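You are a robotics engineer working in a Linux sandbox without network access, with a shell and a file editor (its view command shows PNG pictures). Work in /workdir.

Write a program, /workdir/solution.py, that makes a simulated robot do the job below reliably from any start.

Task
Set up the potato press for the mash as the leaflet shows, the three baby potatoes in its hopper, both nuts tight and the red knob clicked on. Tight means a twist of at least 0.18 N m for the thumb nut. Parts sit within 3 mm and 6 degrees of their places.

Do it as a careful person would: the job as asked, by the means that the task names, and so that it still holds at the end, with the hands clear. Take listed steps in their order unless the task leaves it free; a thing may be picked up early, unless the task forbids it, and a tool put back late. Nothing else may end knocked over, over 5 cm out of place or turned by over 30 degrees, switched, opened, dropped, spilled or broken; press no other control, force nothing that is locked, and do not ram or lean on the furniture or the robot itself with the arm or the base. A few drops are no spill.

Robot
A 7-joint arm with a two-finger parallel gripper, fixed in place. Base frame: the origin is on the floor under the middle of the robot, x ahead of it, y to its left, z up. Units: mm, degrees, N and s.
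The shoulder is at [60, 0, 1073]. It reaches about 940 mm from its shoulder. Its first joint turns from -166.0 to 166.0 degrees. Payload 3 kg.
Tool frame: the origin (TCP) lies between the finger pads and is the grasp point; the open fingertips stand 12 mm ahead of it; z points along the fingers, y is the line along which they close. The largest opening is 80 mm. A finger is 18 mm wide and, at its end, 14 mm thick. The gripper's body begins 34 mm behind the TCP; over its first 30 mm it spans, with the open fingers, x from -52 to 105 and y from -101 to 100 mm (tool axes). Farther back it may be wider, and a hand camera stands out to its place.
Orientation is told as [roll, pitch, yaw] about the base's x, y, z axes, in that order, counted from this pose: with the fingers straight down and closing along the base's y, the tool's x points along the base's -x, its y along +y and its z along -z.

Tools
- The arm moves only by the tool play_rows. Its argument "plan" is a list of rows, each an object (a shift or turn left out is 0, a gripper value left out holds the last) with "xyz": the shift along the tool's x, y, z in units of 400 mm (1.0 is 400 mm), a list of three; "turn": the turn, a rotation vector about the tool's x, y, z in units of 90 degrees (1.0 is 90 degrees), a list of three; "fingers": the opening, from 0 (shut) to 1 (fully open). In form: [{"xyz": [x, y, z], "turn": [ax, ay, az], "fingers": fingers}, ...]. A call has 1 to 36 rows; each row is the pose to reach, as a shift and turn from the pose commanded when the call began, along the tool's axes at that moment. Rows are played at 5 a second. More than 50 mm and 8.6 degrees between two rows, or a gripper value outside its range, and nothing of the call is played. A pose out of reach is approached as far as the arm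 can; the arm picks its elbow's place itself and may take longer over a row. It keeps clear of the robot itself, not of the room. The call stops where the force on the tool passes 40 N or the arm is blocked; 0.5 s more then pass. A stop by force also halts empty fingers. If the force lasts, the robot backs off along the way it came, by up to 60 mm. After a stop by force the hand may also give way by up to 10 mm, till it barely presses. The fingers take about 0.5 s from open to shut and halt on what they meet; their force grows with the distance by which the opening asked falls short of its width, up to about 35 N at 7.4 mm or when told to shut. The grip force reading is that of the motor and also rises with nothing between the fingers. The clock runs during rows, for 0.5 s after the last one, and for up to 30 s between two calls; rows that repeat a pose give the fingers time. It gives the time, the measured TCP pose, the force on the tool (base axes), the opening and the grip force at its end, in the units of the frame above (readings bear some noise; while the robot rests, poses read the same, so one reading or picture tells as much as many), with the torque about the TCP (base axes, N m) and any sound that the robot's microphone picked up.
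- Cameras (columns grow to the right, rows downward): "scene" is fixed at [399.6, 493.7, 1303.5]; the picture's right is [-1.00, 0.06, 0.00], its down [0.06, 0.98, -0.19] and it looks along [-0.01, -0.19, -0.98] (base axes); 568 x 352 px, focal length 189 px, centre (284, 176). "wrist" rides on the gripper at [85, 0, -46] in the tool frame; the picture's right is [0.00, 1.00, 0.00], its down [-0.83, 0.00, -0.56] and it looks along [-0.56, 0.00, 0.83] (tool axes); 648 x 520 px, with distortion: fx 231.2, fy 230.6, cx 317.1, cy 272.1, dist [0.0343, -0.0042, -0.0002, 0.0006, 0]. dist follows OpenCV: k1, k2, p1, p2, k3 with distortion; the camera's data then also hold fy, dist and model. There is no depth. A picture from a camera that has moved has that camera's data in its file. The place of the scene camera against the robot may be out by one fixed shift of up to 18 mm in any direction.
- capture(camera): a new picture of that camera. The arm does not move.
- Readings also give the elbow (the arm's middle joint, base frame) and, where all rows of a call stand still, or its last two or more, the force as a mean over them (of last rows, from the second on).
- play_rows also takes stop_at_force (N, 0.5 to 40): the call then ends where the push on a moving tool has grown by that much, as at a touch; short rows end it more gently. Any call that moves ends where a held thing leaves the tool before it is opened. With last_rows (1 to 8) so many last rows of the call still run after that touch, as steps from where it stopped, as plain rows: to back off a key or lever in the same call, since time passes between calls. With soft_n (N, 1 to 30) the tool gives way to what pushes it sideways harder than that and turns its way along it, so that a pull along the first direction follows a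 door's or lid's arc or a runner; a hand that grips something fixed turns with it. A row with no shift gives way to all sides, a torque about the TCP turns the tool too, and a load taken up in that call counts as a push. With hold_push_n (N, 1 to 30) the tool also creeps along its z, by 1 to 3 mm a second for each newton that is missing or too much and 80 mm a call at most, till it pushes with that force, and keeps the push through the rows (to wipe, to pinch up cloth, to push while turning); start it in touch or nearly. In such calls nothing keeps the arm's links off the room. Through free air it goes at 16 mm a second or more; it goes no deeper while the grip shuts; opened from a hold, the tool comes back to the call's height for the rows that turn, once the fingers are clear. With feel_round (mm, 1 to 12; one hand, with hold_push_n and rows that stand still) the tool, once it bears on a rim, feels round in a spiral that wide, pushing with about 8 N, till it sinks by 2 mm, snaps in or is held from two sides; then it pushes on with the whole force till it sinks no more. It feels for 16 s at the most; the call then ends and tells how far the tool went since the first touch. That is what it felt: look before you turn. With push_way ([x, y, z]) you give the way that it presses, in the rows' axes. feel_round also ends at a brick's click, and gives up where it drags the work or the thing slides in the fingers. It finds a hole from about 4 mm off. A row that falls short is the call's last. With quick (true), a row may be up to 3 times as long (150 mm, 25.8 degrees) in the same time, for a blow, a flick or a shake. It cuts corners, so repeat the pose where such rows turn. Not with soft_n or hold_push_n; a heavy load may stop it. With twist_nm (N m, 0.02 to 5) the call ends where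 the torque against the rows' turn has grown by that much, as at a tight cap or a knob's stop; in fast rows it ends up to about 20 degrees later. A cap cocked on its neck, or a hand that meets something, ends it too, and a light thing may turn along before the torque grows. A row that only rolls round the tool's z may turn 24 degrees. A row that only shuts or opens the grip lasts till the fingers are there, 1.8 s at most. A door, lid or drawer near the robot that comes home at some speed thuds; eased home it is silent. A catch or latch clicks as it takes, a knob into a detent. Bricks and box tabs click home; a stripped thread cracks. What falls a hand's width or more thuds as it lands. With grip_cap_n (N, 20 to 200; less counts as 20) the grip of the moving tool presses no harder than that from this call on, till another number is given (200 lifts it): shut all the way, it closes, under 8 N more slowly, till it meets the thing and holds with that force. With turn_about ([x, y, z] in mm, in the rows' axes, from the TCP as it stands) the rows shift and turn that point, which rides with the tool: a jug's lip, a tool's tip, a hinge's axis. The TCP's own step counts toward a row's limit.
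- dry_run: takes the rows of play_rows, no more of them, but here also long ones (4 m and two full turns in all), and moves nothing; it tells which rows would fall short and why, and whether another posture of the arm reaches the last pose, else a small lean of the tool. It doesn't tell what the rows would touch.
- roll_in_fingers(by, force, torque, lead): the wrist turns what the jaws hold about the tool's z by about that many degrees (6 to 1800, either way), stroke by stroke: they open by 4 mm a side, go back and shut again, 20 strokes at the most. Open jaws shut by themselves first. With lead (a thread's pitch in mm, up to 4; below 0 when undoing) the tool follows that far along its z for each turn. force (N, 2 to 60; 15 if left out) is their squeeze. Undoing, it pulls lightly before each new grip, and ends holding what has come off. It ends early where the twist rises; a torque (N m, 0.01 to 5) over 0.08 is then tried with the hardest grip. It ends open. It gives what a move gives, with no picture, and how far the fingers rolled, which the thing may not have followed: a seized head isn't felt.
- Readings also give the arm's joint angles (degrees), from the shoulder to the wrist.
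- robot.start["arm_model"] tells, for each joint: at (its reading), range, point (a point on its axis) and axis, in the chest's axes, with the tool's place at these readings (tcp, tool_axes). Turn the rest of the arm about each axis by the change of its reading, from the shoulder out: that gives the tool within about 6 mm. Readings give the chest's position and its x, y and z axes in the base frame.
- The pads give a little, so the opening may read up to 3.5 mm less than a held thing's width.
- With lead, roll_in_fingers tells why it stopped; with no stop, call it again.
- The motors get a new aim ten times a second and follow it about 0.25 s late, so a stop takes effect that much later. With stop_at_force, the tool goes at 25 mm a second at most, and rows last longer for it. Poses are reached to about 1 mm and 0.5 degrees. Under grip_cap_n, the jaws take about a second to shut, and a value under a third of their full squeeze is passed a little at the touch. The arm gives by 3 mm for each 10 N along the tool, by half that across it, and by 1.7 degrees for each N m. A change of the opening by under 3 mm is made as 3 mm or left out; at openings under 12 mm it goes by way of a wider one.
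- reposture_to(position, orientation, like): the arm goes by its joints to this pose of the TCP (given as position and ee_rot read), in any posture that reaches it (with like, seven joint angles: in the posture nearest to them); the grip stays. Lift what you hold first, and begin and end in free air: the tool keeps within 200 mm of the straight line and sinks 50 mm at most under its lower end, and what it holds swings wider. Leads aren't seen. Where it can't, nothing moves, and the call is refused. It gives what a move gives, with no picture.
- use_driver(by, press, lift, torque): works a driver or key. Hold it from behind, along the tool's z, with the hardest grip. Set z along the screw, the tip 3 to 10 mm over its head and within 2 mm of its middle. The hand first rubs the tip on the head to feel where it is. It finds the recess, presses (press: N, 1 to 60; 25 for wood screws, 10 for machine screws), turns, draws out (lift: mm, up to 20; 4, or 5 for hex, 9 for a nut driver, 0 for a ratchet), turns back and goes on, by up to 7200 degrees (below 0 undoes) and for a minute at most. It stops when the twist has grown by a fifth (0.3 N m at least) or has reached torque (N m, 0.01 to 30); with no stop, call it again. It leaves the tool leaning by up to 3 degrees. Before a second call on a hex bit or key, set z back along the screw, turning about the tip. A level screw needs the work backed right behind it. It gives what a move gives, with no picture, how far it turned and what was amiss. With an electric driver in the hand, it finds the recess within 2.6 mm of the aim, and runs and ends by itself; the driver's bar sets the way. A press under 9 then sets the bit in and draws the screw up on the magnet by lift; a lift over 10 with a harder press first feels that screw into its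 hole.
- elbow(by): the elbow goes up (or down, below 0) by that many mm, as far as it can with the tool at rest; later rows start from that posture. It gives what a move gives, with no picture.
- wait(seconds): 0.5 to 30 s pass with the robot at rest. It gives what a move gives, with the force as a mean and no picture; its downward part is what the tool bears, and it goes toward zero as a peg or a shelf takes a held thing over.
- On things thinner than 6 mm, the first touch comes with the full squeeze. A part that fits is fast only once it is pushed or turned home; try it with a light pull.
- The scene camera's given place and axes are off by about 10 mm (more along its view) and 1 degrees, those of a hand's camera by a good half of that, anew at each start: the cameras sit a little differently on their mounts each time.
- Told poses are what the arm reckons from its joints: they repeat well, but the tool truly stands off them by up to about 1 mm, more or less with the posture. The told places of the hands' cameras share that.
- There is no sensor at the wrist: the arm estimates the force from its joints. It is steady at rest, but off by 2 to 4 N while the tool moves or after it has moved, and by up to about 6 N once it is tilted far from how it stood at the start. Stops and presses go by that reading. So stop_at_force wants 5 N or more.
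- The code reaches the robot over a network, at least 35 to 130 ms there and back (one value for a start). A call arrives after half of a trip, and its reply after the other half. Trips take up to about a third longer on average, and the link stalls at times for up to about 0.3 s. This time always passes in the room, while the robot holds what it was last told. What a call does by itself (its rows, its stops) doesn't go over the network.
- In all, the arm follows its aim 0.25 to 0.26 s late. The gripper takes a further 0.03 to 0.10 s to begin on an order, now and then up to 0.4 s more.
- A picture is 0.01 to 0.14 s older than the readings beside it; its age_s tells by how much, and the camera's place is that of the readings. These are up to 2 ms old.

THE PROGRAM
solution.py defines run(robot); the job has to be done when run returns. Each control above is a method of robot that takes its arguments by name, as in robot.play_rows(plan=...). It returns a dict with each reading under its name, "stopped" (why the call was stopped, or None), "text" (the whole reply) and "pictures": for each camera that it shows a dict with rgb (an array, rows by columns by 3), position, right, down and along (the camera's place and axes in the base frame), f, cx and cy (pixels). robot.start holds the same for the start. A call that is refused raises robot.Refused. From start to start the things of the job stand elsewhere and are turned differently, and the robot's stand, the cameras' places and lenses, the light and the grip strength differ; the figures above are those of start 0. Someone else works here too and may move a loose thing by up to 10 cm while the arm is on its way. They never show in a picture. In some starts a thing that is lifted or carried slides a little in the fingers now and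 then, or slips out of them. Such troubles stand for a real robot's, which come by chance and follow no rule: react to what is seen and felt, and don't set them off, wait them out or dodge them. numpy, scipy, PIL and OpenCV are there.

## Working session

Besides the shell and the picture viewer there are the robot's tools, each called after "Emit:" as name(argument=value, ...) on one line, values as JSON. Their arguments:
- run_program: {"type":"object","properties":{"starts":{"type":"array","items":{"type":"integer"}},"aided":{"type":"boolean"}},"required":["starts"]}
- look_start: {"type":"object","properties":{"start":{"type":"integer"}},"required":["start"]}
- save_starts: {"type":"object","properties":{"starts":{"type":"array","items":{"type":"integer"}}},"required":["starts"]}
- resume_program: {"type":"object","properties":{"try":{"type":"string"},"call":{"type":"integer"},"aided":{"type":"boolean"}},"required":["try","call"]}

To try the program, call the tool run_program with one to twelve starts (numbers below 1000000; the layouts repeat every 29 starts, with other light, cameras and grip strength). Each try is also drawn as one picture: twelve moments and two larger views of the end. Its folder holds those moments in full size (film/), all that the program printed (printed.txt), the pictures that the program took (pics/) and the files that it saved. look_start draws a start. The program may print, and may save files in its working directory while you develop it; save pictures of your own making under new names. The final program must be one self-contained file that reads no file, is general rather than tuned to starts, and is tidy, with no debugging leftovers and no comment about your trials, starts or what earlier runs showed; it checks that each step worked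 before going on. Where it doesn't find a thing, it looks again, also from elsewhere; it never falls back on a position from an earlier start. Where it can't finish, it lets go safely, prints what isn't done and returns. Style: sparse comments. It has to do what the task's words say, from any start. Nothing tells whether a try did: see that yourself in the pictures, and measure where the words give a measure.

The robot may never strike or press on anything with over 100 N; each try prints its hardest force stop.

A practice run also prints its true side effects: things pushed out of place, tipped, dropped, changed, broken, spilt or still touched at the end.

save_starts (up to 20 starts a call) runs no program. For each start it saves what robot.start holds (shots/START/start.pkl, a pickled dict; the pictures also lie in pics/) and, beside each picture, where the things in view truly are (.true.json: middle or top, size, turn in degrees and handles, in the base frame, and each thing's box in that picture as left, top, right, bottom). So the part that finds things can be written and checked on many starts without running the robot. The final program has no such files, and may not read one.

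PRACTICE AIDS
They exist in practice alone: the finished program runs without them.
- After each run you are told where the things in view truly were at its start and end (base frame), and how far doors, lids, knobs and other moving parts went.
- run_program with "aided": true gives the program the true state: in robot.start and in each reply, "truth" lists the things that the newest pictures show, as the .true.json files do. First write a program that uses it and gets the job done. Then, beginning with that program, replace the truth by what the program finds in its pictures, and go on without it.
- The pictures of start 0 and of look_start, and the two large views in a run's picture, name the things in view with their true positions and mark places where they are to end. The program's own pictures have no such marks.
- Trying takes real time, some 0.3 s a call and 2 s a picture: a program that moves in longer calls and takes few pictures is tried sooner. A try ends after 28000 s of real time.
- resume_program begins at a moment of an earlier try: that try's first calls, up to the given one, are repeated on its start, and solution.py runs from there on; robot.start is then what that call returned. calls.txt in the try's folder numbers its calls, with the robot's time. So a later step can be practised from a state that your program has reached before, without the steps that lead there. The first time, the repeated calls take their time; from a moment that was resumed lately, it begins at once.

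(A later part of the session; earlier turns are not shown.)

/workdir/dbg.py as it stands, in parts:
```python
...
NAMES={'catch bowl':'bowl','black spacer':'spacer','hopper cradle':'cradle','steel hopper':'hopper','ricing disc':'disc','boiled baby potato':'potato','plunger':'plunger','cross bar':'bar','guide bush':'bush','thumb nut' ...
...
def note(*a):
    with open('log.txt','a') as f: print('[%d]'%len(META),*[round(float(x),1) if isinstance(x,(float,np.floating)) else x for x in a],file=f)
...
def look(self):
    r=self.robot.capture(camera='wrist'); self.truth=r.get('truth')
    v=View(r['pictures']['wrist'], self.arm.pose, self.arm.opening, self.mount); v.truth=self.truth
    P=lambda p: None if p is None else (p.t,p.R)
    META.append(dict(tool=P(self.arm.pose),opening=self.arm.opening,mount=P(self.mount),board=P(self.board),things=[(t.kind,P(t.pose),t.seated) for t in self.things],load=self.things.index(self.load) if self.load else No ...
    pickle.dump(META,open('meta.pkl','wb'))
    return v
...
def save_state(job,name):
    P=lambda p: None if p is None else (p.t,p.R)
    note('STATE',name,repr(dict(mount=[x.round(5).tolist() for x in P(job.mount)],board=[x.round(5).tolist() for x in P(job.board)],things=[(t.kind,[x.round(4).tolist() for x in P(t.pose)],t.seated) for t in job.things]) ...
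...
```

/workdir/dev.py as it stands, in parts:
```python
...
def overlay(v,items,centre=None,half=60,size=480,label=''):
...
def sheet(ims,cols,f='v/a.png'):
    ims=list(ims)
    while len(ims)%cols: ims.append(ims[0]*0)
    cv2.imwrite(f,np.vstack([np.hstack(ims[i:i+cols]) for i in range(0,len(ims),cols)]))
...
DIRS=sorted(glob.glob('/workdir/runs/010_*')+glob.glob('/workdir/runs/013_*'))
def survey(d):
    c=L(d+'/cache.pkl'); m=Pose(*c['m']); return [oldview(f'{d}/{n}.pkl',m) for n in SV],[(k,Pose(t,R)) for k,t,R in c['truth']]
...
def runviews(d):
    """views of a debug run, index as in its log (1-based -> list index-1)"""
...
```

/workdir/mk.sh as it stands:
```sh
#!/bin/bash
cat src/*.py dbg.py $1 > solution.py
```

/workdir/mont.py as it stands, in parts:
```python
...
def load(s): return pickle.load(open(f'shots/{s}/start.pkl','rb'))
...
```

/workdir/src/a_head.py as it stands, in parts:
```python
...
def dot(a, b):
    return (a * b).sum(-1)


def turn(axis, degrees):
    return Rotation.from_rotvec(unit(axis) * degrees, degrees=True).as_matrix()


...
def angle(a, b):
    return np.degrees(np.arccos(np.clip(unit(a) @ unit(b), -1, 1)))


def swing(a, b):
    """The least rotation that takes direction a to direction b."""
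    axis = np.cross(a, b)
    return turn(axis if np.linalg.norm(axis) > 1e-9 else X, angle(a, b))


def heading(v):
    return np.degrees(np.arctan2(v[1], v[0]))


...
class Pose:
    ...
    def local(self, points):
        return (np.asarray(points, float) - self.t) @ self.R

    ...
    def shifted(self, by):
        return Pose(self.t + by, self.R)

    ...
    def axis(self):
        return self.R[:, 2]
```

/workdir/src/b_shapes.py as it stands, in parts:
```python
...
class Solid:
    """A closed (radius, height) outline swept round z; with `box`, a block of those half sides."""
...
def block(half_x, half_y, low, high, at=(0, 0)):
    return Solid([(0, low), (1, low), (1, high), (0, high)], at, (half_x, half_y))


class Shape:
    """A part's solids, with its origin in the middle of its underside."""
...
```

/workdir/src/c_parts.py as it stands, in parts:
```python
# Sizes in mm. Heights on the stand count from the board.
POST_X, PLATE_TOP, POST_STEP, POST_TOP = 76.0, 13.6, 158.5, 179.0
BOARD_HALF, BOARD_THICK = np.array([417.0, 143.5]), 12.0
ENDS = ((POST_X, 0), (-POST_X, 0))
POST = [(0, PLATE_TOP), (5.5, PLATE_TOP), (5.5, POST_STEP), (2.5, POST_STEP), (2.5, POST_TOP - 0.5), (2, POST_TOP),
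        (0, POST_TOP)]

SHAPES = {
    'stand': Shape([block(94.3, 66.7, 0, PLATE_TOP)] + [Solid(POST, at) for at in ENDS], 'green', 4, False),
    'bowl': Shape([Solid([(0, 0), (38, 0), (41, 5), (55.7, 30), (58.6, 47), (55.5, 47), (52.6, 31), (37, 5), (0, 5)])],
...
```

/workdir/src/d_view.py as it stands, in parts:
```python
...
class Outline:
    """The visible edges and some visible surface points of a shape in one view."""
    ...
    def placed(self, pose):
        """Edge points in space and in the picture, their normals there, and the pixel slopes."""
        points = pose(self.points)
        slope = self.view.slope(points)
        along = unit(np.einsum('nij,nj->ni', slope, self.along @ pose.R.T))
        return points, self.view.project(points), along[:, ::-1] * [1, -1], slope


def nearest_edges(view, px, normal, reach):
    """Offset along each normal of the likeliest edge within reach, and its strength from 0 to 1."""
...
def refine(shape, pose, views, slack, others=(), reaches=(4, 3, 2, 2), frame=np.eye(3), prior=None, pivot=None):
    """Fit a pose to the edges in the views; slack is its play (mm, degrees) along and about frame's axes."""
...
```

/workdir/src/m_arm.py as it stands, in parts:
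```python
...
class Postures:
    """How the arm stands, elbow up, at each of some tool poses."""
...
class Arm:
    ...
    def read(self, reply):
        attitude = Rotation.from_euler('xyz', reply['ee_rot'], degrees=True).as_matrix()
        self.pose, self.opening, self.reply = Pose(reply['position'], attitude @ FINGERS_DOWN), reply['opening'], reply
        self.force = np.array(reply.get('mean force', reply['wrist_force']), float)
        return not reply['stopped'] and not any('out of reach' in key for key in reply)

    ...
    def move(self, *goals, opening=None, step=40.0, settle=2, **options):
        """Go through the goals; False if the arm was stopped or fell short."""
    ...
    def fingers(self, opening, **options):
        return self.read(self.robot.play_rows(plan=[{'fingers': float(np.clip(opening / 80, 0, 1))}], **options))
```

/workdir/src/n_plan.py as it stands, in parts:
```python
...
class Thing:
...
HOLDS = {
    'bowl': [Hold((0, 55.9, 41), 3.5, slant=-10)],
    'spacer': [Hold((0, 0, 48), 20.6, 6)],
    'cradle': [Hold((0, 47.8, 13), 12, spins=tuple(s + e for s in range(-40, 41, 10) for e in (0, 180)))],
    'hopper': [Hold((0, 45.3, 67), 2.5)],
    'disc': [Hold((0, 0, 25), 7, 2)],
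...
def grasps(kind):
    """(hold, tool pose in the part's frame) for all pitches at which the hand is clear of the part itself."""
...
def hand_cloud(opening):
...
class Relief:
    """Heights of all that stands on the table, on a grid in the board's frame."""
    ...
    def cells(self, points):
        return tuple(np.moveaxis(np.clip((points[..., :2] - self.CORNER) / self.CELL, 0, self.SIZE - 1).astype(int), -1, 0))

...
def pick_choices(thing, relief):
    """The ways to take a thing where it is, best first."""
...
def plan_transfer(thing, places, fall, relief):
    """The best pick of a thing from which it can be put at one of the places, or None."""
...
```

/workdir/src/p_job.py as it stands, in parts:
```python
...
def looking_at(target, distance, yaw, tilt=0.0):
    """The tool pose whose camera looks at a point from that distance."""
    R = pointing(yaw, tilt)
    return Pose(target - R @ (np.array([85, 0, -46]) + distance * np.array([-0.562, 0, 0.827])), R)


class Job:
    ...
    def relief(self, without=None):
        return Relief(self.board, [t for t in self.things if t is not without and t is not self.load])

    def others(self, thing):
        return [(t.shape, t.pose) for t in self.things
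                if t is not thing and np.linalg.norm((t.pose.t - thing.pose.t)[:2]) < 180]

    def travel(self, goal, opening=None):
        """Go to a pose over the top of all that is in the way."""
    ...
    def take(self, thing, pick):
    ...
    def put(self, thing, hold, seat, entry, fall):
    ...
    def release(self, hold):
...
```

View /workdir/v/a.png

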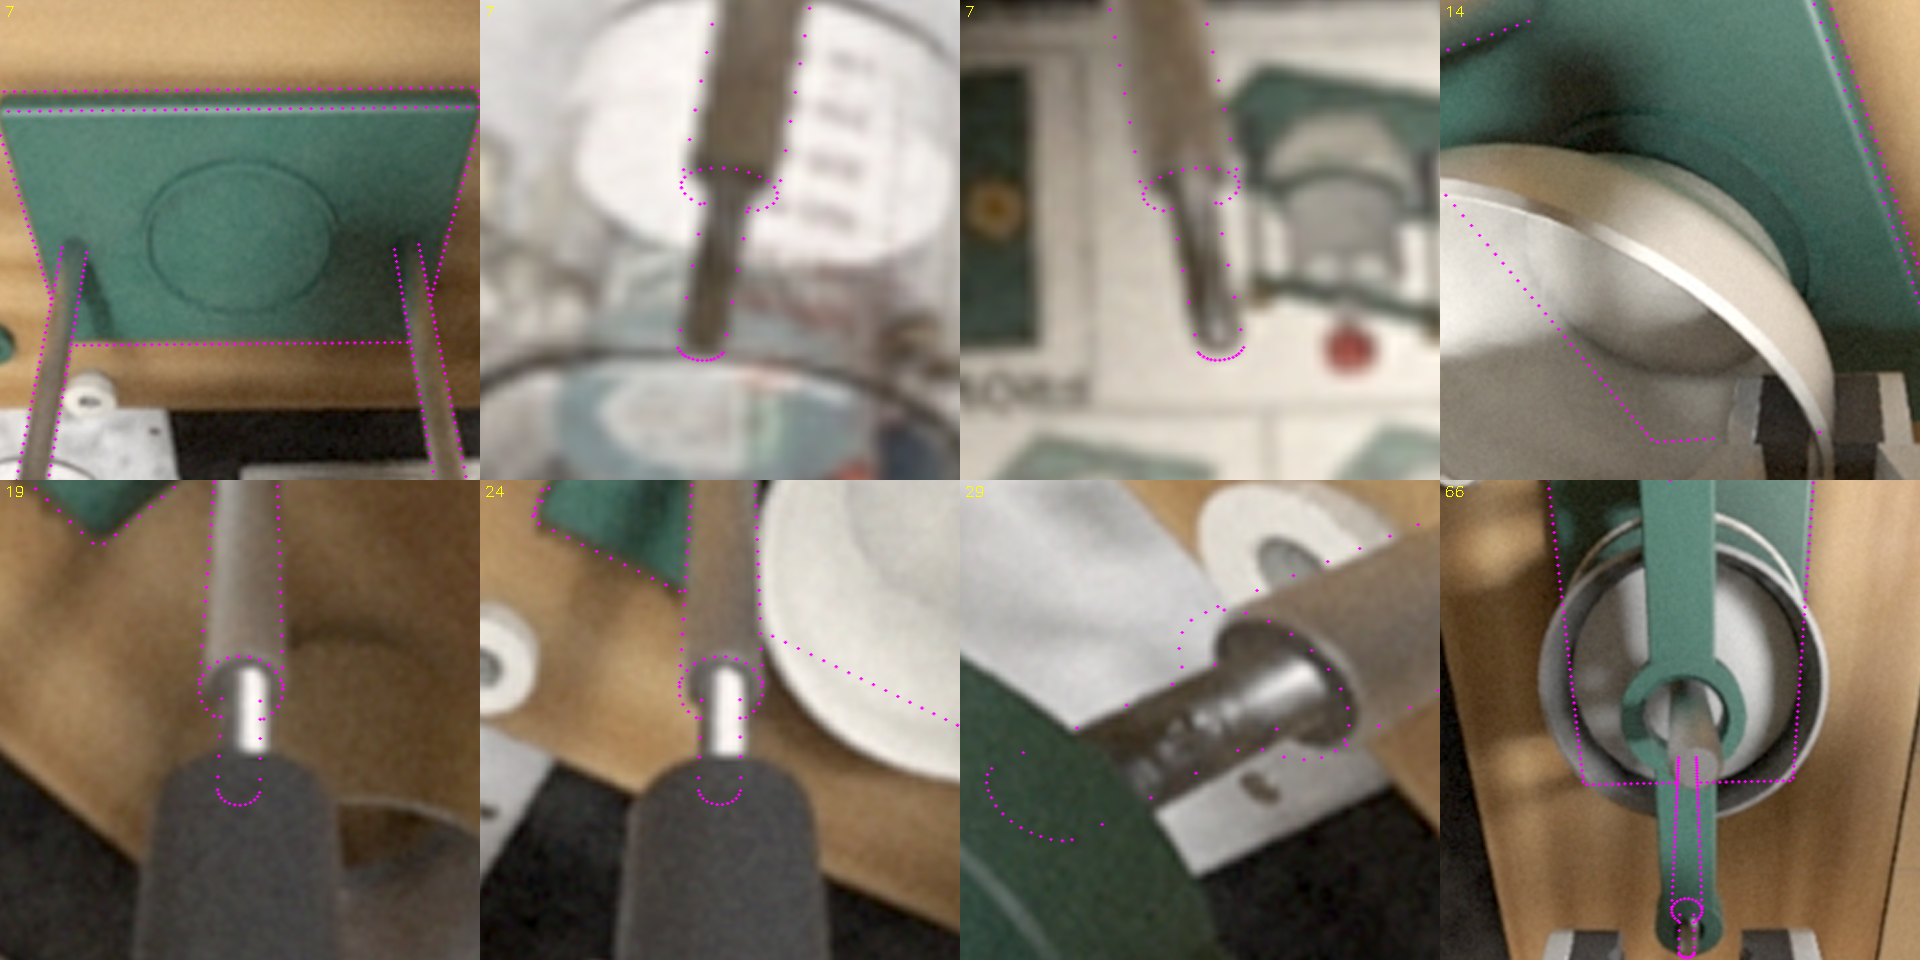

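```bash
cd /workdir && cat > t4.py <<'E'
from dev import *
def mk(p):
    hx,hy,pt,r,st,rt,top,px=p
    post=[(0,pt),(r,pt),(r,st),(rt,st),(rt,top-.5),(rt-.5,top),(0,top)]
    return Shape([block(hx,hy,0,pt)]+[Solid(post,at) for at in ((px,0),(-px,0))],'green',4,False)
p=np.array([94.3,66.7,13.8,5.1,157.2,2.5,178.3,76.]); data=[]
for d in DIRS[::2]:
    V,T=survey(d); S=dict(T)['stand']; t=[t for v in V for t in v.truth if t['name']=='press stand'][0]
    S=Pose([*t['centre'][:2],792],turn(Z,t['yaw'])); data.append([V[1:4]+V[5:],S])
for it in range(3):
    sh=mk(p); rows=[]
    # pointwise derivative of the mesh with the parameters
    def pts(q):
        hx,hy,pt,r,st,rt,top,px=q; P=cur.copy(); plate=cur[:,2]<p[2]+.01
        P[plate]*=[hx/p[0],hy/p[1],pt/p[2]]
        c=np.sign(cur[:,:1])*[p[7],0]; d=cur[:,:2]-c; rr=np.linalg.norm(d,axis=1); big=rr>4
        post=~plate; P[post,:2]=(np.sign(cur[:,:1])*[px,0]+d*np.where(big,r/p[3],rt/p[5])[:,None])[post]
        P[post&(abs(cur[:,2]-p[4])<.01),2]+=st-p[4]; P[cur[:,2]>p[6]-.6,2]+=top-p[6]; return P
    for D in data:
        D[1]=S=refine(sh,D[1],D[0],[2,2,.001,.001,.001,1])
        for v in D[0]:
            o=Outline(sh,S,v,most=2000); cur=o.points; _,px,n,sl=o.placed(S); off,st=nearest_edges(v,px,n,2); g=np.einsum('ni,nij->nj',n,sl)
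            rows.append(np.c_[np.array([dot((pts(p+np.eye(8)[k]*.1)-cur)@S.R.T,g)*10 for k in range(8)]).T,off,st*o.weight])
    R=np.vstack(rows); J,off,w0=R[:,:8],R[:,8],R[:,9]; x=np.zeros(8)
    for s in (1,.7,.5,.5):
        w=w0/(1+((off-J@x)/s)**2)**2; x=np.linalg.solve(J.T*w@J+np.eye(8)*.1,J.T*w@off)
    p=p+x; print(p)
sh=mk(p)
for V,S in data:
    F=refine(sh,S,V,[3,3,3,.001,.001,1]); print(F.t-np.round(S.t),heading(F.R[:,0]))
E
python t4.py
```

```text
[ 93.93  66.42  12.67   5.34 157.38   2.73 178.25  75.93]
[ 93.89  66.32  12.55   5.37 157.48   2.84 178.18  75.91]
[ 93.89  66.3   12.56   5.37 157.55   2.88 178.14  75.91]
[ 0.06 -0.14  0.56] -44.97806026057486
[ 0.1  -0.02  0.07] -44.98159574208966
[-0.23  0.15  1.03] -44.986240578402935
[-0.23 -0.5   1.26] -45.064355271263885
[-0.26 -0.38 -1.03] -45.093961365185116
[ 0.4  -0.43 -0.34] -44.968570145208304
[-0.1  -0.17 -0.38] -89.95686969267621
[-0.44  0.07  0.26] -45.01486645969393
```

```bash
cd /workdir && python - <<'E'
s=open('/workdir/src/c_parts.py').read()
s=s.replace("76.0, 13.6, 158.5, 179.0","76.0, 13.8, 157.3, 178.4")
s=s.replace("""POST = [(0, PLATE_TOP), (5.5, PLATE_TOP), (5.5, POST_STEP), (2.5, POST_STEP), (2.5, POST_TOP - 0.5), (2, POST_TOP),
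        (0, POST_TOP)]""","""POST = [(0, 12.6), (5.3, 12.6), (5.3, POST_STEP), (2.9, POST_STEP), (2.9, POST_TOP - 0.5), (2.4, POST_TOP), (0, POST_TOP)]""")
s=s.replace("block(94.3, 66.7, 0, PLATE_TOP)","block(93.9, 66.3, 0, 12.6)")
open('/workdir/src/c_parts.py','w').write(s)
E
cat >> dbg.py <<'E'
def restore(job,st):
    job.mount=Pose(*st['mount']); job.board=Pose(*st['board'])
    job.things=[Thing(k,Pose(p[0],Rotation.from_matrix(p[1]).as_matrix()),s) for k,p,s in st['things']]
    job.stand=[t for t in job.things if t.kind=='stand'][0]
def true(job,v,k,near=130):
    return [(job.stand.pose.local(t['centre']),t['tilt'],t['yaw']) for t in v.truth or [] if NAMES.get(t['name'])==k and np.linalg.norm((t['centre']-job.stand.pose.t)[:2])<near]
def sounds(arm): return {k:v for k,v in arm.reply.items() if k not in ('text','time_s','position','ee_rot','wrist_force','opening','joint angles','elbow','chest position','chest axes','pictures','truth',"joints allow a turn about the tool's z of")}
E
(echo -n "ST="; grep STATE runs/014_start0/log.txt | sed 's/.*STATE end //') > st0.py
cat > x3.py <<'E'
def run(robot):
    job=Job(robot); restore(job,ST); arm=job.arm
    for t in job.things:
        if t.seated: t.pose=t.pose.shifted(Z*(2.2 if t.kind!='bar' else 1))
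    job.board=job.board.shifted(Z*2.2); S=job.stand.pose
    get=lambda k,seated=False:[t for t in job.things if t.kind==k and t.seated==seated][0]
    pl=get('plunger',True); vs=[]; out=heading(job.board.R[:,1])
    for yaw,tilt in ((-45,0),(45,0)):
        job.travel(looking_at(S((0,0,195)),150,out+yaw,tilt),80); vs.append(job.look())
    pl.pose=refine(pl.shape,pl.pose,vs,[2,2,4,3,3,.01],job.others(pl),(8,6,4,3,2,2)); note('plunger',S.local(pl.middle),pl.pose.axis@S.R*57,S.local(pl.pose((0,0,92))),true(job,vs[-1],'plunger'))
    th=get('bush'); top=pl.pose((0,0,92)); seat=Pose([*top[:2],S.t[2]+178],S.R)
    c=plan_transfer(th,[seat@Pose(R=turn(Z,a)) for a in range(0,360,10)],3,job.relief(th))
    job.take(th,c); tool=job.put(th,c.hold,seat,210,3); job.look()
    tool=tool.shifted(S((0,0,175))-seat.t); note('centre',arm.move(tool,stop_at_force=10,step=2),arm.force,arm.pose.t-tool.t); job.look()
    tool=tool.shifted(Z*-18); note('down',arm.move(tool,stop_at_force=8,step=2),arm.force,S.local((arm.pose@job.held).t),sounds(arm))
    v=job.release(c.hold); note(true(job,v,'bush'),true(job,v,'plunger'))
    th=get('nut'); seat=S@Pose((76,0,178))
    c=plan_transfer(th,[seat@Pose(R=turn(Z,a)) for a in range(0,360,10)],3,job.relief(th)); note('lean',Postures([c.tool]).lean)
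    job.take(th,c); tool=job.put(th,c.hold,seat,179,3); job.look()
    note('touch',arm.move(tool.shifted(Z*-10),stop_at_force=5,step=1),arm.force,S.local((arm.pose@job.held).t),sounds(arm)); v=job.look(); note(true(job,v,'nut'))
    save_state(job,'nut on tip')
    for i in range(2):
        arm.read(robot.roll_in_fingers(by=720,force=15,torque=.25,lead=1.0)); note(arm.reply['text']); note(S.local((arm.pose@job.held).t)); v=job.look(); note(true(job,v,'nut'))
E
cat st0.py x3.py > x.py; ./mk.sh x.py
```

```text
(no output)
```

Emit:
resume_program(try="runs/014_start0", call=187, aided=true)

```text
start 0: the program crashed; ended at 323 s after 4 calls; force stops 0; side effects: none; picture: runs/018_start0/film.png
truly, at the start (base frame, mm): catch bowl middle [366.0, 713.0, 815.0], turned -45.0 degrees; black spacer middle [593.0, 253.0, 820.0], turned -45.0 degrees; black spacer middle [574.0, 219.0, 820.0], turned -150.0 degrees; hopper cradle middle [769.0, 324.0, 797.0], turned -45.0 degrees; steel hopper middle [476.0, 610.0, 829.0], turned -45.0 degrees; ricing disc middle [217.0, 674.0, 804.0], turned 2.0 degrees; boiled baby potato middle [307.0, 527.0, 806.0], turned -47.0 degrees; boiled baby potato middle [392.0, 534.0, 806.0], turned 23.0 degrees; boiled baby potato middle [388.0, 471.0, 806.0], turned 92.0 degrees; plunger middle [833.0, 175.0, 838.0], turned -45.0 degrees; cross bar middle [687.0, 255.0, 798.0], turned -45.0 degrees; guide bush middle [706.0, 439.0, 801.0], turned -69.0 degrees; thumb nut middle [718.0, 127.0, 799.0], turned -45.0 degrees; thumb nut middle [817.0, 45.0, 787.0], turned -96.0 degrees; palm knob middle [902.0, 244.0, 805.0], turned -45.0 degrees; press stand middle [564.0, 423.0, 881.0], turned -45.0 degrees
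truly, at the end (base frame, mm): catch bowl middle [565.0, 423.0, 829.0], turned -75.0 degrees; black spacer middle [510.0, 476.0, 834.0], turned -24.0 degrees; black spacer middle [618.0, 369.0, 834.0], turned -146.0 degrees; hopper cradle middle [565.0, 422.0, 867.0], turned -45.0 degrees; steel hopper middle [565.0, 423.0, 901.0], turned -54.0 degrees; plunger middle [564.0, 420.0, 955.0], turned -5.0 degrees; cross bar middle [564.0, 423.0, 955.0], turned -45.0 degrees; guide bush middle [706.0, 439.0, 801.0], turned -69.0 degrees; palm knob middle [902.0, 244.0, 805.0], turned -45.0 degrees; press stand middle [564.0, 423.0, 881.0], turned -45.0 degrees; long pastry board middle [564.0, 423.0, 786.0], turned -45.0 degrees; measuring jug middle [834.0, 503.0, 833.0], turned -20.0 degrees; press leaflet middle [637.0, 796.0, 913.0], turned -43.0 degrees
Traceback (most recent call last):
  File "solution.py", line 803, in run
    job.take(th,c); tool=job.put(th,c.hold,seat,210,3); job.look()
    ~~~~~~~~^^^^^^
  File "solution.py", line 689, in take
    hold, grasp = pick.hold, thing.pose.inverse() @ pick.tool
                  ^^^^^^^^^
AttributeError: 'NoneType' object has no attribute 'hold'
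```

```bash
cd /workdir && grep -v "STATE\|^chest\|^elbow" runs/018_start0/log.txt | cut -c1-300
```

```text
[2] plunger [  1.8  -2.  162.1] [ 1.3 -1.1 57. ] [  2.8  -2.9 208. ] [(array([  1.9,  -1.8, 163. ]), 2, -5.0)]
```

```bash
cd /workdir && cat > t3.py <<'E'
from dev import *
def why(rel,tools,op):
    P=Postures(tools); out=[]
    for i,t in enumerate(tools):
        c=hand_cloud(round(op)); p=rel.board.local(t(c)); r=rel.tight[rel.cells(p)]-p[:,2]; j=r.argmax()
        links=rel.board.local([P.wrist[i]+k*P.hinge[i] for k in(-15,30,75)]+[P.wrist[i]+60*P.hinge[i]-k*P.forearm[i] for k in (50,100,150)]); a=rel.for_links[rel.cells(links)]-links[:,2]
        out.append((max(r[j],a.max()),'z %s x %s str %d hand %.1f at %s / %s arm %s %s'%(t.axis@rel.board.R,t.R[:,0]@rel.board.R,P.stretch[i],r[j],c[j].round(),p[j].round(),a.round(),links[a.argmax()].round())))
    return sorted(out)
if __name__=='__main__':
    v=runviews('runs/018_start0')[2]; th=[t for t in v.things if t.kind=='bush'][0]; h=HOLDS['bush'][0]
    for sel in (lambda t:t is not th, lambda t:t.kind=='stand'):
        rel=Relief(v.board,[t for t in v.things if sel(t)])
        tools=[th.pose@t for _,t in grasps('bush')]; tools=[t for t,f in zip(tools,Postures(tools).fine) if f]
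        for r in why(rel,tools,h.width+2*h.play)[:6]: print('  ',r[1])
        print()
E
python t3.py
```

```text
   z [ 0.02 -0.08 -1.  ] x [ 0.28 -0.96  0.09] str 710 hand 1.1 at [ 34. 100. -54.] / [ 1. 56. 80.] arm [ -16.  -10.   -8.    6.  -23. -115.] [  2.   8. 255.]
   z [ 0.02 -0.08 -1.  ] x [ 0.28 -0.96  0.09] str 710 hand 1.1 at [ 34. 100. -54.] / [ 1. 56. 80.] arm [ -16.  -10.   -8.    6.  -23. -115.] [  2.   8. 255.]
   z [ 0.05  0.07 -1.  ] x [0.56 0.83 0.09] str 678 hand 39.8 at [ 98. -17. -35.] / [128. 200.  67.] arm [   8.   29.   37.    8.  -82. -209.] [ -9.  23. 220.]
   z [ 0.05  0.07 -1.  ] x [0.56 0.83 0.09] str 678 hand 39.8 at [ 98. -17. -35.] / [128. 200.  67.] arm [   8.   29.   37.    8.  -82. -209.] [ -9.  23. 220.]
   z [ 0.01  0.09 -1.  ] x [0.07 0.99 0.09] str 677 hand 40.4 at [ 92. -17. -35.] / [ 78. 201.  66.] arm [   9.   19.   35.    6.  -85. -212.] [ -3.  22. 223.]
   z [ 0.01  0.09 -1.  ] x [0.07 0.99 0.09] str 677 hand 40.4 at [ 92. -17. -35.] / [ 78. 201.  66.] arm [   9.   19.   35.    6.  -85. -212.] [ -3.  22. 223.]

   z [ 0.02 -0.08 -1.  ] x [ 0.28 -0.96  0.09] str 710 hand -9.0 at [-9. 24. 12.] / [ 64. 112.  10.] arm [ -16. -172. -169. -189. -212. -234.] [ 84.  40. 237.]
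   z [ 0.02 -0.08 -1.  ] x [ 0.28 -0.96  0.09] str 710 hand -9.0 at [-9. 24. 12.] / [ 64. 112.  10.] arm [ -16. -172. -169. -189. -212. -234.] [ 84.  40. 237.]
   z [ 0.04 -0.08 -1.  ] x [ 0.44 -0.9   0.09] str 708 hand -9.0 at [-9. 24. 12.] / [ 64. 108.  10.] arm [ -16. -170. -167. -188. -212. -234.] [ 81.  39. 236.]
   z [ 0.04 -0.08 -1.  ] x [ 0.44 -0.9   0.09] str 708 hand -9.0 at [-9. 24. 12.] / [ 64. 108.  10.] arm [ -16. -170. -167. -188. -212. -234.] [ 81.  39. 236.]
   z [-0.04 -0.08 -1.  ] x [-0.4  -0.91  0.09] str 711 hand -9.0 at [-9. 24. 12.] / [ 70. 128.  10.] arm [ -19.  -42. -174. -192. -215. -236.] [ 94.  39. 237.]
   z [-0.04 -0.08 -1.  ] x [-0.4  -0.91  0.09] str 711 hand -9.0 at [-9. 24. 12.] / [ 70. 128.  10.] arm [ -19.  -42. -174. -192. -215. -236.] [ 94.  39. 237.]
```

```bash
cd /workdir && python - <<'E'
s=open('x3.py').read()
s=s.replace("""    c=plan_transfer(th,[seat@Pose(R=turn(Z,a)) for a in range(0,360,10)],3,job.relief(th))
    job.take(th,c); tool=job.put(th,c.hold,seat,210,3)""","""    c=min(pick_choices(th,Relief(job.board,[job.stand])),key=lambda c:angle(c.tool.R[:,0]@job.board.R,[.28,-.96,.09]))
    job.take(th,c); tool=job.put(th,c.hold,seat,210,3)""")
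open('x3.py','w').write(s)
E
cat st0.py x3.py > x.py; ./mk.sh x.py
```

```text
(no output)
```

Emit:
resume_program(try="runs/014_start0", call=187, aided=true)

```text
start 0: the program ran to its end; ended at 392 s after 41 calls; force stops 0; side effects: press nut0 on the floor; press base is still touched; picture: runs/019_start0/film.png
truly, at the start (base frame, mm): catch bowl middle [366.0, 713.0, 815.0], turned -45.0 degrees; black spacer middle [593.0, 253.0, 820.0], turned -45.0 degrees; black spacer middle [574.0, 219.0, 820.0], turned -150.0 degrees; hopper cradle middle [769.0, 324.0, 797.0], turned -45.0 degrees; steel hopper middle [476.0, 610.0, 829.0], turned -45.0 degrees; ricing disc middle [217.0, 674.0, 804.0], turned 2.0 degrees; boiled baby potato middle [307.0, 527.0, 806.0], turned -47.0 degrees; boiled baby potato middle [392.0, 534.0, 806.0], turned 23.0 degrees; boiled baby potato middle [388.0, 471.0, 806.0], turned 92.0 degrees; plunger middle [833.0, 175.0, 838.0], turned -45.0 degrees; cross bar middle [687.0, 255.0, 798.0], turned -45.0 degrees; guide bush middle [706.0, 439.0, 801.0], turned -69.0 degrees; thumb nut middle [718.0, 127.0, 799.0], turned -45.0 degrees; thumb nut middle [817.0, 45.0, 787.0], turned -96.0 degrees; palm knob middle [902.0, 244.0, 805.0], turned -45.0 degrees; press stand middle [564.0, 423.0, 881.0], turned -45.0 degrees
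truly, at the end (base frame, mm): catch bowl middle [565.0, 423.0, 829.0], turned -75.0 degrees; black spacer middle [510.0, 476.0, 834.0], turned -24.0 degrees; black spacer middle [618.0, 369.0, 834.0], turned -146.0 degrees; hopper cradle middle [565.0, 422.0, 867.0], turned -45.0 degrees; steel hopper middle [565.0, 423.0, 901.0], turned -54.0 degrees; plunger middle [565.0, 422.0, 955.0], turned -3.0 degrees; cross bar middle [564.0, 423.0, 955.0], turned -45.0 degrees; guide bush middle [564.0, 422.0, 960.0], turned -66.0 degrees; press stand middle [564.0, 423.0, 881.0], turned -45.0 degrees; long pastry board middle [564.0, 423.0, 786.0], turned -45.0 degrees; measuring jug middle [834.0, 503.0, 833.0], turned -20.0 degrees; small glass bowl middle [956.0, 435.0, 801.0], turned -45.0 degrees; tub lid middle [955.0, 539.0, 832.0], turned -59.0 degrees; cream cheese tub middle [955.0, 539.0, 806.0], turned -59.0 degrees; butter wrapper middle [1019.0, 367.0, 811.0], its own corners [[996.0, 373.0, 810.0], [1013.0, 344.0, 811.0], [1041.0, 360.0, 811.0], [1024.0, 390.0, 810.0]], 100% lying open; press leaflet middle [637.0, 796.0, 913.0], turned -43.0 degrees
truly, parts that move: salt spout flap turns from 0 (shut) to 55 (open) degrees: -0 at the start, -0 to -0 on the way, -0 at the end
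```

```bash
cd /workdir && grep -v "STATE\|^chest\|^elbow" runs/019_start0/log.txt | cut -c1-300
```

```text
[2] plunger [  1.9  -2.1 162.4] [ 1.1 -1.1 57. ] [  2.8  -3.  208.4] [(array([  1.9,  -1.8, 163. ]), 2, -5.0)]
[3] relook [0.3 0.7 0. ]
[3] at grasp True [-0.2 -0.1  2.6]
[3] closed 28.6 35.0
[4] in hand [-0.8  0.2  0.7] [-0.1 -1.4 -0. ] 28.6
[5] in hand [ 0.1 -0.2  0.2] [ 0.9 -0.   0. ] 28.6
[5] stand [ 0.1 -0.  -0. ] [-0.  0.  0.] rise 0.0
[5] hover error [ 0.5 -0.1 -0.5]
[5] down True [ 0.3 -0.   0.1] [ 1.1 -0.6 -0.5] None
[6] centre True [ 2.6  0.2 -1. ] [-0.6 -0.4  0.9]
[7] down False [-0.4  0.3  2.8] [ -0.1   1.1 159.3] {'stopped': "stopped in row 13: the force on the tool changed by as much as was asked; the commanded pose now lies on the row's line, as far along as the tool got", 'mean force': [-0.4, 0.3, 2.82], 'moment': [0.09, 0.02, 0.31], 'grip_force': 34.6, 
[9] [(array([  0.5,   1. , 169. ]), 2, -65.0)] [(array([  0.5,   1. , 163. ]), 2, -3.0)]
[9] lean [0.]
[10] relook [ 0.1  0.3 -0.1]
[10] at grasp True [0.2 0.7 0.3]
[10] closed 25.6 35.0
[11] in hand [-1.7  0.3  0.4] [ 0.  -1.9  0. ] 25.6
[12] in hand [ 0.2  0.4 -0. ] [ 0.5 -0.3 -0. ] 25.6
[12] stand [-0.2 -0.4 -0. ] [-0.   0.  -0.2] rise 0.0
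[12] hover error [0.4 0.3 0.5]
[12] down True [ 0.3 -0.5  0.1] [ 0.8  1.5 -0.3] None
[13] touch False [2.3 0.6 0.2] [ 76.2  -0.4 177.1] {'stopped': "stopped in row 5: the force on the tool changed by as much as was asked; the commanded pose now lies on the row's line, as far along as the tool got", 'moment': [0.12, 0.31, 0.35], 'grip_force': 35.0, 'stopped in row 5': "the force on t
[14] [(array([ 76.8,  -1.9, 186. ]), 2, -26.0)]
[14] time_s: 389.3
position: [618.0, 367.2, 983.2]
ee_rot: [1.5, 2.0, 104.8]
wrist_force: [0.3, 0.9, -0.2]
mean force: [0.38, 0.91, -0.3]
moment: [-0.08, 0.0, 0.26]
opening: 0.0
grip_force: 5.6
joint angles: [27.1, 26.8, 7.7, 94.1, -5.5, 61.5, -67.9]
heard: thud, thud, thud
fingers rolled: 150.0
strokes: 2
stopped: the grip shut on nothing
[14] [ 76.1  -0.8 175. ]
[15] []
[15] time_s: 391.5
position: [618.0, 367.2, 983.2]
ee_rot: [1.5, 2.0, 104.8]
wrist_force: [0.3, 1.0, -0.2]
mean force: [0.37, 0.94, -0.24]
moment: [-0.09, -0.01, 0.26]
opening: 0.0
grip_force: 5.5
joint angles: [27.1, 26.8, 7.7, 94.1, -5.5, 61.5, -67.9]
fingers rolled: 0.0
strokes: 0
stopped: the jaws are shut, and hold nothing
[15] [ 76.1  -0.8 175. ]
[16] []
```

```bash
cd /workdir && cat runs/019_start0/calls.txt | tail -22 | tr '\n' ';'; cat > t1.py <<'E'
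from dev import *
V=runviews('runs/019_start0'); ims=[]
for i in (2,5,6,9,10,11,12,13,14,15):
    v=V[i]; c=v.tool((0,0,8)) if i not in (2,9,10) else (v.board((0,0,180)) if i!=10 else v.tool((0,0,70)))
    ims.append(overlay(v,[(v.load.shape,v.tool@v.held)] if i in (6,13) else [],c,65,380,str(i)))
sheet(ims,5)
E
python t1.py
```

```text
207 345.7 s capture;208 346.7 s play_rows;209 348.5 s play_rows;210 348.5 s capture;211 353.0 s play_rows;212 353.1 s capture;213 354.3 s play_rows;214 356.2 s play_rows;215 357.2 s play_rows;216 358.9 s play_rows;217 359.0 s capture;218 362.8 s play_rows;219 362.9 s capture;220 364.1 s play_rows;221 365.9 s play_rows;222 366.0 s capture;223 367.6 s play_rows;224 367.7 s capture;225 389.3 s roll_in_fingers;226 389.4 s capture;227 391.5 s roll_in_fingers;228 391.6 s capture;
```

View /workdir/v/a.png

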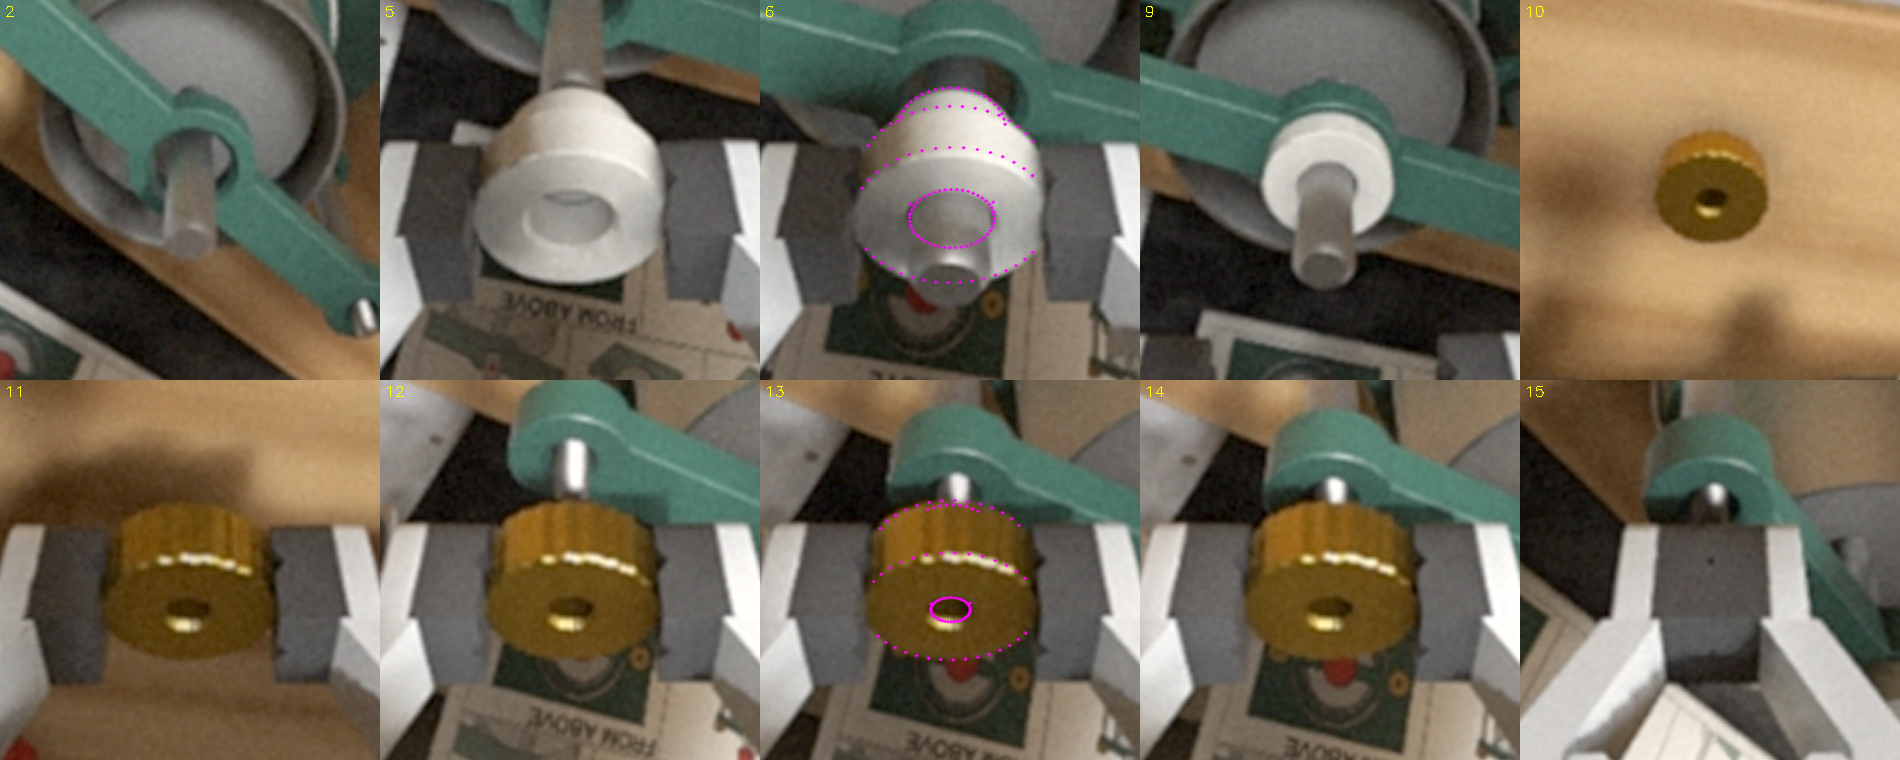

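```bash
cd /workdir && (echo -n "ST="; grep STATE runs/019_start0/log.txt | sed 's/.*STATE nut on tip //') > st1.py
cat > x4.py <<'E'
def run(robot):
    job=Job(robot); restore(job,ST); arm=job.arm; S=job.stand.pose
    def rep(s):
        v=job.look(); note(s,S.local(arm.pose.t),arm.reply['ee_rot'],sounds(arm),true(job,v,'nut'))
    arm.move(Pose(arm.pose.t+3*Z,swing(arm.pose.axis,-Z)@arm.pose.R)); rep('level')
    arm.read(robot.play_rows(plan=[{}]*5,hold_push_n=6,feel_round=4)); rep('felt')
    for i in range(3):
        arm.read(robot.play_rows(plan=[{'turn':[0,0,k*15/90]} for k in range(1,5)],hold_push_n=4,twist_nm=.1)); rep('turned')
    arm.move(arm.pose.shifted(3*Z),stop_at_force=5,step=.7); rep('pull')
E
cat st1.py x4.py > x.py; ./mk.sh x.py
```

```text
(no output)
```

Emit:
resume_program(try="runs/019_start0", call=224, aided=true)

```text
start 0: the program ran to its end; ended at 380 s after 12 calls; force stops 0; side effects: press nut0 is still touched; picture: runs/020_start0/film.png
truly, at the start (base frame, mm): catch bowl middle [366.0, 713.0, 815.0], turned -45.0 degrees; black spacer middle [593.0, 253.0, 820.0], turned -45.0 degrees; black spacer middle [574.0, 219.0, 820.0], turned -150.0 degrees; hopper cradle middle [769.0, 324.0, 797.0], turned -45.0 degrees; steel hopper middle [476.0, 610.0, 829.0], turned -45.0 degrees; ricing disc middle [217.0, 674.0, 804.0], turned 2.0 degrees; boiled baby potato middle [307.0, 527.0, 806.0], turned -47.0 degrees; boiled baby potato middle [392.0, 534.0, 806.0], turned 23.0 degrees; boiled baby potato middle [388.0, 471.0, 806.0], turned 92.0 degrees; plunger middle [833.0, 175.0, 838.0], turned -45.0 degrees; cross bar middle [687.0, 255.0, 798.0], turned -45.0 degrees; guide bush middle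 [706.0, 439.0, 801.0], turned -69.0 degrees; thumb nut middle [718.0, 127.0, 799.0], turned -45.0 degrees; thumb nut middle [817.0, 45.0, 787.0], turned -96.0 degrees; palm knob middle [902.0, 244.0, 805.0], turned -45.0 degrees; press stand middle [564.0, 423.0, 881.0], turned -45.0 degrees
truly, at the end (base frame, mm): catch bowl middle [565.0, 423.0, 829.0], turned -75.0 degrees; black spacer middle [510.0, 476.0, 834.0], turned -24.0 degrees; hopper cradle middle [565.0, 422.0, 867.0], turned -45.0 degrees; steel hopper middle [565.0, 423.0, 901.0], turned -54.0 degrees; plunger middle [565.0, 423.0, 955.0], turned -3.0 degrees; cross bar middle [565.0, 423.0, 955.0], turned -45.0 degrees; guide bush middle [565.0, 423.0, 961.0], turned -65.0 degrees; thumb nut middle [618.0, 369.0, 973.0], turned -176.0 degrees; palm knob middle [902.0, 244.0, 805.0], turned -45.0 degrees; press stand middle [564.0, 423.0, 881.0], turned -45.0 degrees; long pastry board middle [564.0, 423.0, 786.0], turned -45.0 degrees; measuring jug middle [834.0, 503.0, 833.0], turned -20.0 degrees; small glass bowl middle [956.0, 435.0, 801.0], turned -45.0 degrees; tub lid middle [955.0, 539.0, 832.0], turned -59.0 degrees; cream cheese tub middle [955.0, 539.0, 806.0], turned -59.0 degrees; butter wrapper middle [1019.0, 367.0, 811.0], its own corners [[996.0, 373.0, 810.0], [1013.0, 344.0, 811.0], [1041.0, 360.0, 811.0], [1024.0, 390.0, 810.0]], 100% lying open
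truly, parts that move: salt spout flap turns from 0 (shut) to 55 (open) degrees: -0 at the start, -0 to -0 on the way, -0 at the end
```

```bash
cd /workdir && grep -v "STATE\|^chest\|^elbow" runs/020_start0/log.txt | cut -c1-700
```

```text
[1] level [ 76.9  -0.4 196.3] [0.0, 0.4, 75.3] {'stopped': None, 'mean force': [1.56, 1.06, -0.74], 'moment': [0.07, 0.08, 0.15], 'grip_force': 35.4} [(array([ 76.8,  -0.5, 189. ]), 0, -26.0)]
[2] felt [ 76.1  -0.1 189.2] [-0.1, 0.2, 75.4] {'stopped': 'stopped in row 5: it sank and bears again, or is held from two sides; the commanded pose is now the measured one', 'mean force': [0.62, 3.71, 4.77], 'moment': [-0.23, 0.12, 0.29], 'grip_force': 35.0, 'the tool went since the first touch': [0.0, 0.0, 0.0], 'stopped in row 5': 'it sank and bears again, or is held from two sides; the commanded pose is now the measured one'} [(array([ 76.1,   0.2, 182. ]), 0, -27.0)]
[3] turned [ 75.8  -0.1 189.1] [-0.3, 0.2, 15.0] {'stopped': None, 'moment': [-0.02, 0.12, 0.2], 'grip_force': 35.1} [(array([ 76.1,   0.2, 182. ]), 0, -88.0)]
[4] turned [ 75.7   0.1 189. ] [-0.4, 0.1, -14.5] {'stopped': 'stopped in row 3: the torque grew by the amount asked; the commanded pose is now the measured one', 'moment': [0.14, -0.06, 0.2], 'grip_force': 35.4, 'stopped in row 3': 'the torque grew by the amount asked; the commanded pose is now the measured one'} [(array([ 76.1,   0.2, 182. ]), 0, -118.0)]
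[5] turned [ 75.8   0.3 188.8] [-0.5, -0.1, -73.1] {'stopped': 'stopped in row 4: the torque grew by the amount asked; the commanded pose is now the measured one', 'moment': [0.29, 0.22, 0.36], 'grip_force': 35.1, 'stopped in row 4': 'the torque grew by the amount asked; the commanded pose is now the measured one'} [(array([ 76.1,   0.2, 181. ]), 0, -176.0)]
[6] pull [ 75.8   0.3 188.8] [-0.5, -0.1, -72.9] {'stopped': "stopped in row 6: the force on the tool changed by as much as was asked; the commanded pose now lies on the row's line, as far along as the tool got", 'moment': [0.27, 0.24, 0.35], 'grip_force': 34.7, 'stopped in row 6': "the force on the tool changed by as much as was asked; the commanded pose now lies on the row's line, as far along as the tool got"} [(array([ 76.1,   0.2, 181. ]), 0, -176.0)]
```

```bash
cd /workdir && tail -3 runs/020_start0/calls.txt; cat > x4.py <<'E'
def run(robot):
    job=Job(robot); restore(job,ST); arm=job.arm; S=job.stand.pose
    def rep(s):
        v=job.look(); note(s,S.local(arm.pose.t),arm.reply['ee_rot'],arm.reply['time_s'],arm.opening,sounds(arm),true(job,v,'nut'),true(job,v,'stand'))
    for i in range(5):
        arm.read(robot.roll_in_fingers(by=720,force=15,torque=.3,lead=1.0)); rep('rolled')
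        if arm.reply['stopped']: break
E
cat st1.py x4.py > x.py; ./mk.sh x.py
```

```text
234 377.9 s capture
235 379.7 s play_rows
236 379.8 s capture
```

Emit:
resume_program(try="runs/020_start0", call=236, aided=true)

```text
start 0: the program ran to its end; ended at 532 s after 6 calls; force stops 0; side effects: none; picture: runs/021_start0/film.png
truly, at the start (base frame, mm): catch bowl middle [366.0, 713.0, 815.0], turned -45.0 degrees; black spacer middle [593.0, 253.0, 820.0], turned -45.0 degrees; black spacer middle [574.0, 219.0, 820.0], turned -150.0 degrees; hopper cradle middle [769.0, 324.0, 797.0], turned -45.0 degrees; steel hopper middle [476.0, 610.0, 829.0], turned -45.0 degrees; ricing disc middle [217.0, 674.0, 804.0], turned 2.0 degrees; boiled baby potato middle [307.0, 527.0, 806.0], turned -47.0 degrees; boiled baby potato middle [392.0, 534.0, 806.0], turned 23.0 degrees; boiled baby potato middle [388.0, 471.0, 806.0], turned 92.0 degrees; plunger middle [833.0, 175.0, 838.0], turned -45.0 degrees; cross bar middle [687.0, 255.0, 798.0], turned -45.0 degrees; guide bush middle [706.0, 439.0, 801.0], turned -69.0 degrees; thumb nut middle [718.0, 127.0, 799.0], turned -45.0 degrees; thumb nut middle [817.0, 45.0, 787.0], turned -96.0 degrees; palm knob middle [902.0, 244.0, 805.0], turned -45.0 degrees; press stand middle [564.0, 423.0, 881.0], turned -45.0 degrees
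truly, at the end (base frame, mm): catch bowl middle [565.0, 423.0, 829.0], turned -75.0 degrees; black spacer middle [510.0, 476.0, 834.0], turned -24.0 degrees; black spacer middle [618.0, 369.0, 834.0], turned -146.0 degrees; hopper cradle middle [565.0, 422.0, 867.0], turned -45.0 degrees; steel hopper middle [565.0, 423.0, 901.0], turned -54.0 degrees; plunger middle [565.0, 422.0, 955.0], turned -2.0 degrees; cross bar middle [564.0, 423.0, 955.0], turned -45.0 degrees; guide bush middle [564.0, 422.0, 960.0], turned -66.0 degrees; thumb nut middle [618.0, 369.0, 968.0], turned -69.0 degrees; palm knob middle [902.0, 244.0, 805.0], turned -45.0 degrees; press stand middle [564.0, 423.0, 881.0], turned -45.0 degrees; long pastry board middle [564.0, 423.0, 786.0], turned -45.0 degrees; measuring jug middle [834.0, 503.0, 833.0], turned -20.0 degrees; small glass bowl middle [956.0, 435.0, 801.0], turned -45.0 degrees; tub lid middle [955.0, 539.0, 832.0], turned -59.0 degrees; cream cheese tub middle [955.0, 539.0, 806.0], turned -59.0 degrees
```

```bash
cd /workdir && grep -v "STATE\|^chest\|^elbow" runs/021_start0/log.txt | cut -c1-700
```

```text
[1] rolled [ 75.6   0.2 186.6] [-0.4, 0.2, -73.1] 427.8 40.6 {'stopped': None, 'mean force': [1.69, -0.21, -1.43], 'moment': [0.36, 0.16, 0.2], 'grip_force': 0.1, 'fingers rolled': 720.0, 'strokes': 5} [(array([ 76.1,   0.2, 179. ]), 0, -177.0)] [(array([-0.2,  0.3, 89. ]), 0, -45.0)]
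[2] rolled [ 75.7   0.2 184.9] [0.1, 0.3, -73.3] 476.4 40.6 {'stopped': None, 'mean force': [0.41, 0.26, 0.15], 'moment': [0.12, -0.04, 0.14], 'grip_force': 0.0, 'fingers rolled': 720.0, 'strokes': 5} [(array([ 76.1,   0.2, 177. ]), 0, -177.0)] [(array([-0.2,  0.3, 89. ]), 0, -45.0)]
[3] rolled [ 76.2   0.1 183.2] [0.4, -0.4, 65.8] 532.3 40.5 {'stopped': 'the twist at the wrist rose to the torque asked for', 'mean force': [0.35, -0.85, -0.96], 'moment': [0.24, 0.02, 0.16], 'grip_force': 0.1, 'fingers rolled': 581.0, 'strokes': 6} [(array([ 76.1,   0.2, 176. ]), 0, -69.0)] [(array([-0.2,  0.3, 89. ]), 0, -45.0)]
```

```bash
cd /workdir && tail -1 runs/021_start0/calls.txt; cat > x4.py <<'E'
def run(robot):
    job=Job(robot); restore(job,ST); arm=job.arm; S=job.stand.pose
    def rep(s,look=True):
        v=job.look() if look else None
        note(s,'yaw',arm.reply['ee_rot'][2],'Mz %.2f'%arm.reply['moment'][2],arm.opening,arm.reply.get('heard',''),(arm.reply['stopped'] or '')[:50],[t[2] for t in true(job,v,'nut')+true(job,v,'stand')] if look else '')
    def spin(a,n=1,**k): arm.read(robot.play_rows(plan=[{'turn':[0,0,a*(i+1)/n/90]} for i in range(n)],**k))
    rep('start')
    for a in (-6,-6,2,2,2,2): spin(a); rep('free %d'%a,False)
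    arm.fingers(0); rep('shut')
    for i in range(14): spin(2); rep('+2',i%2)
    spin(40,20); rep('+40')
    arm.fingers(40); rep('open')
E
cat st1.py x4.py > x.py; ./mk.sh x.py
```

```text
242 532.3 s capture
```

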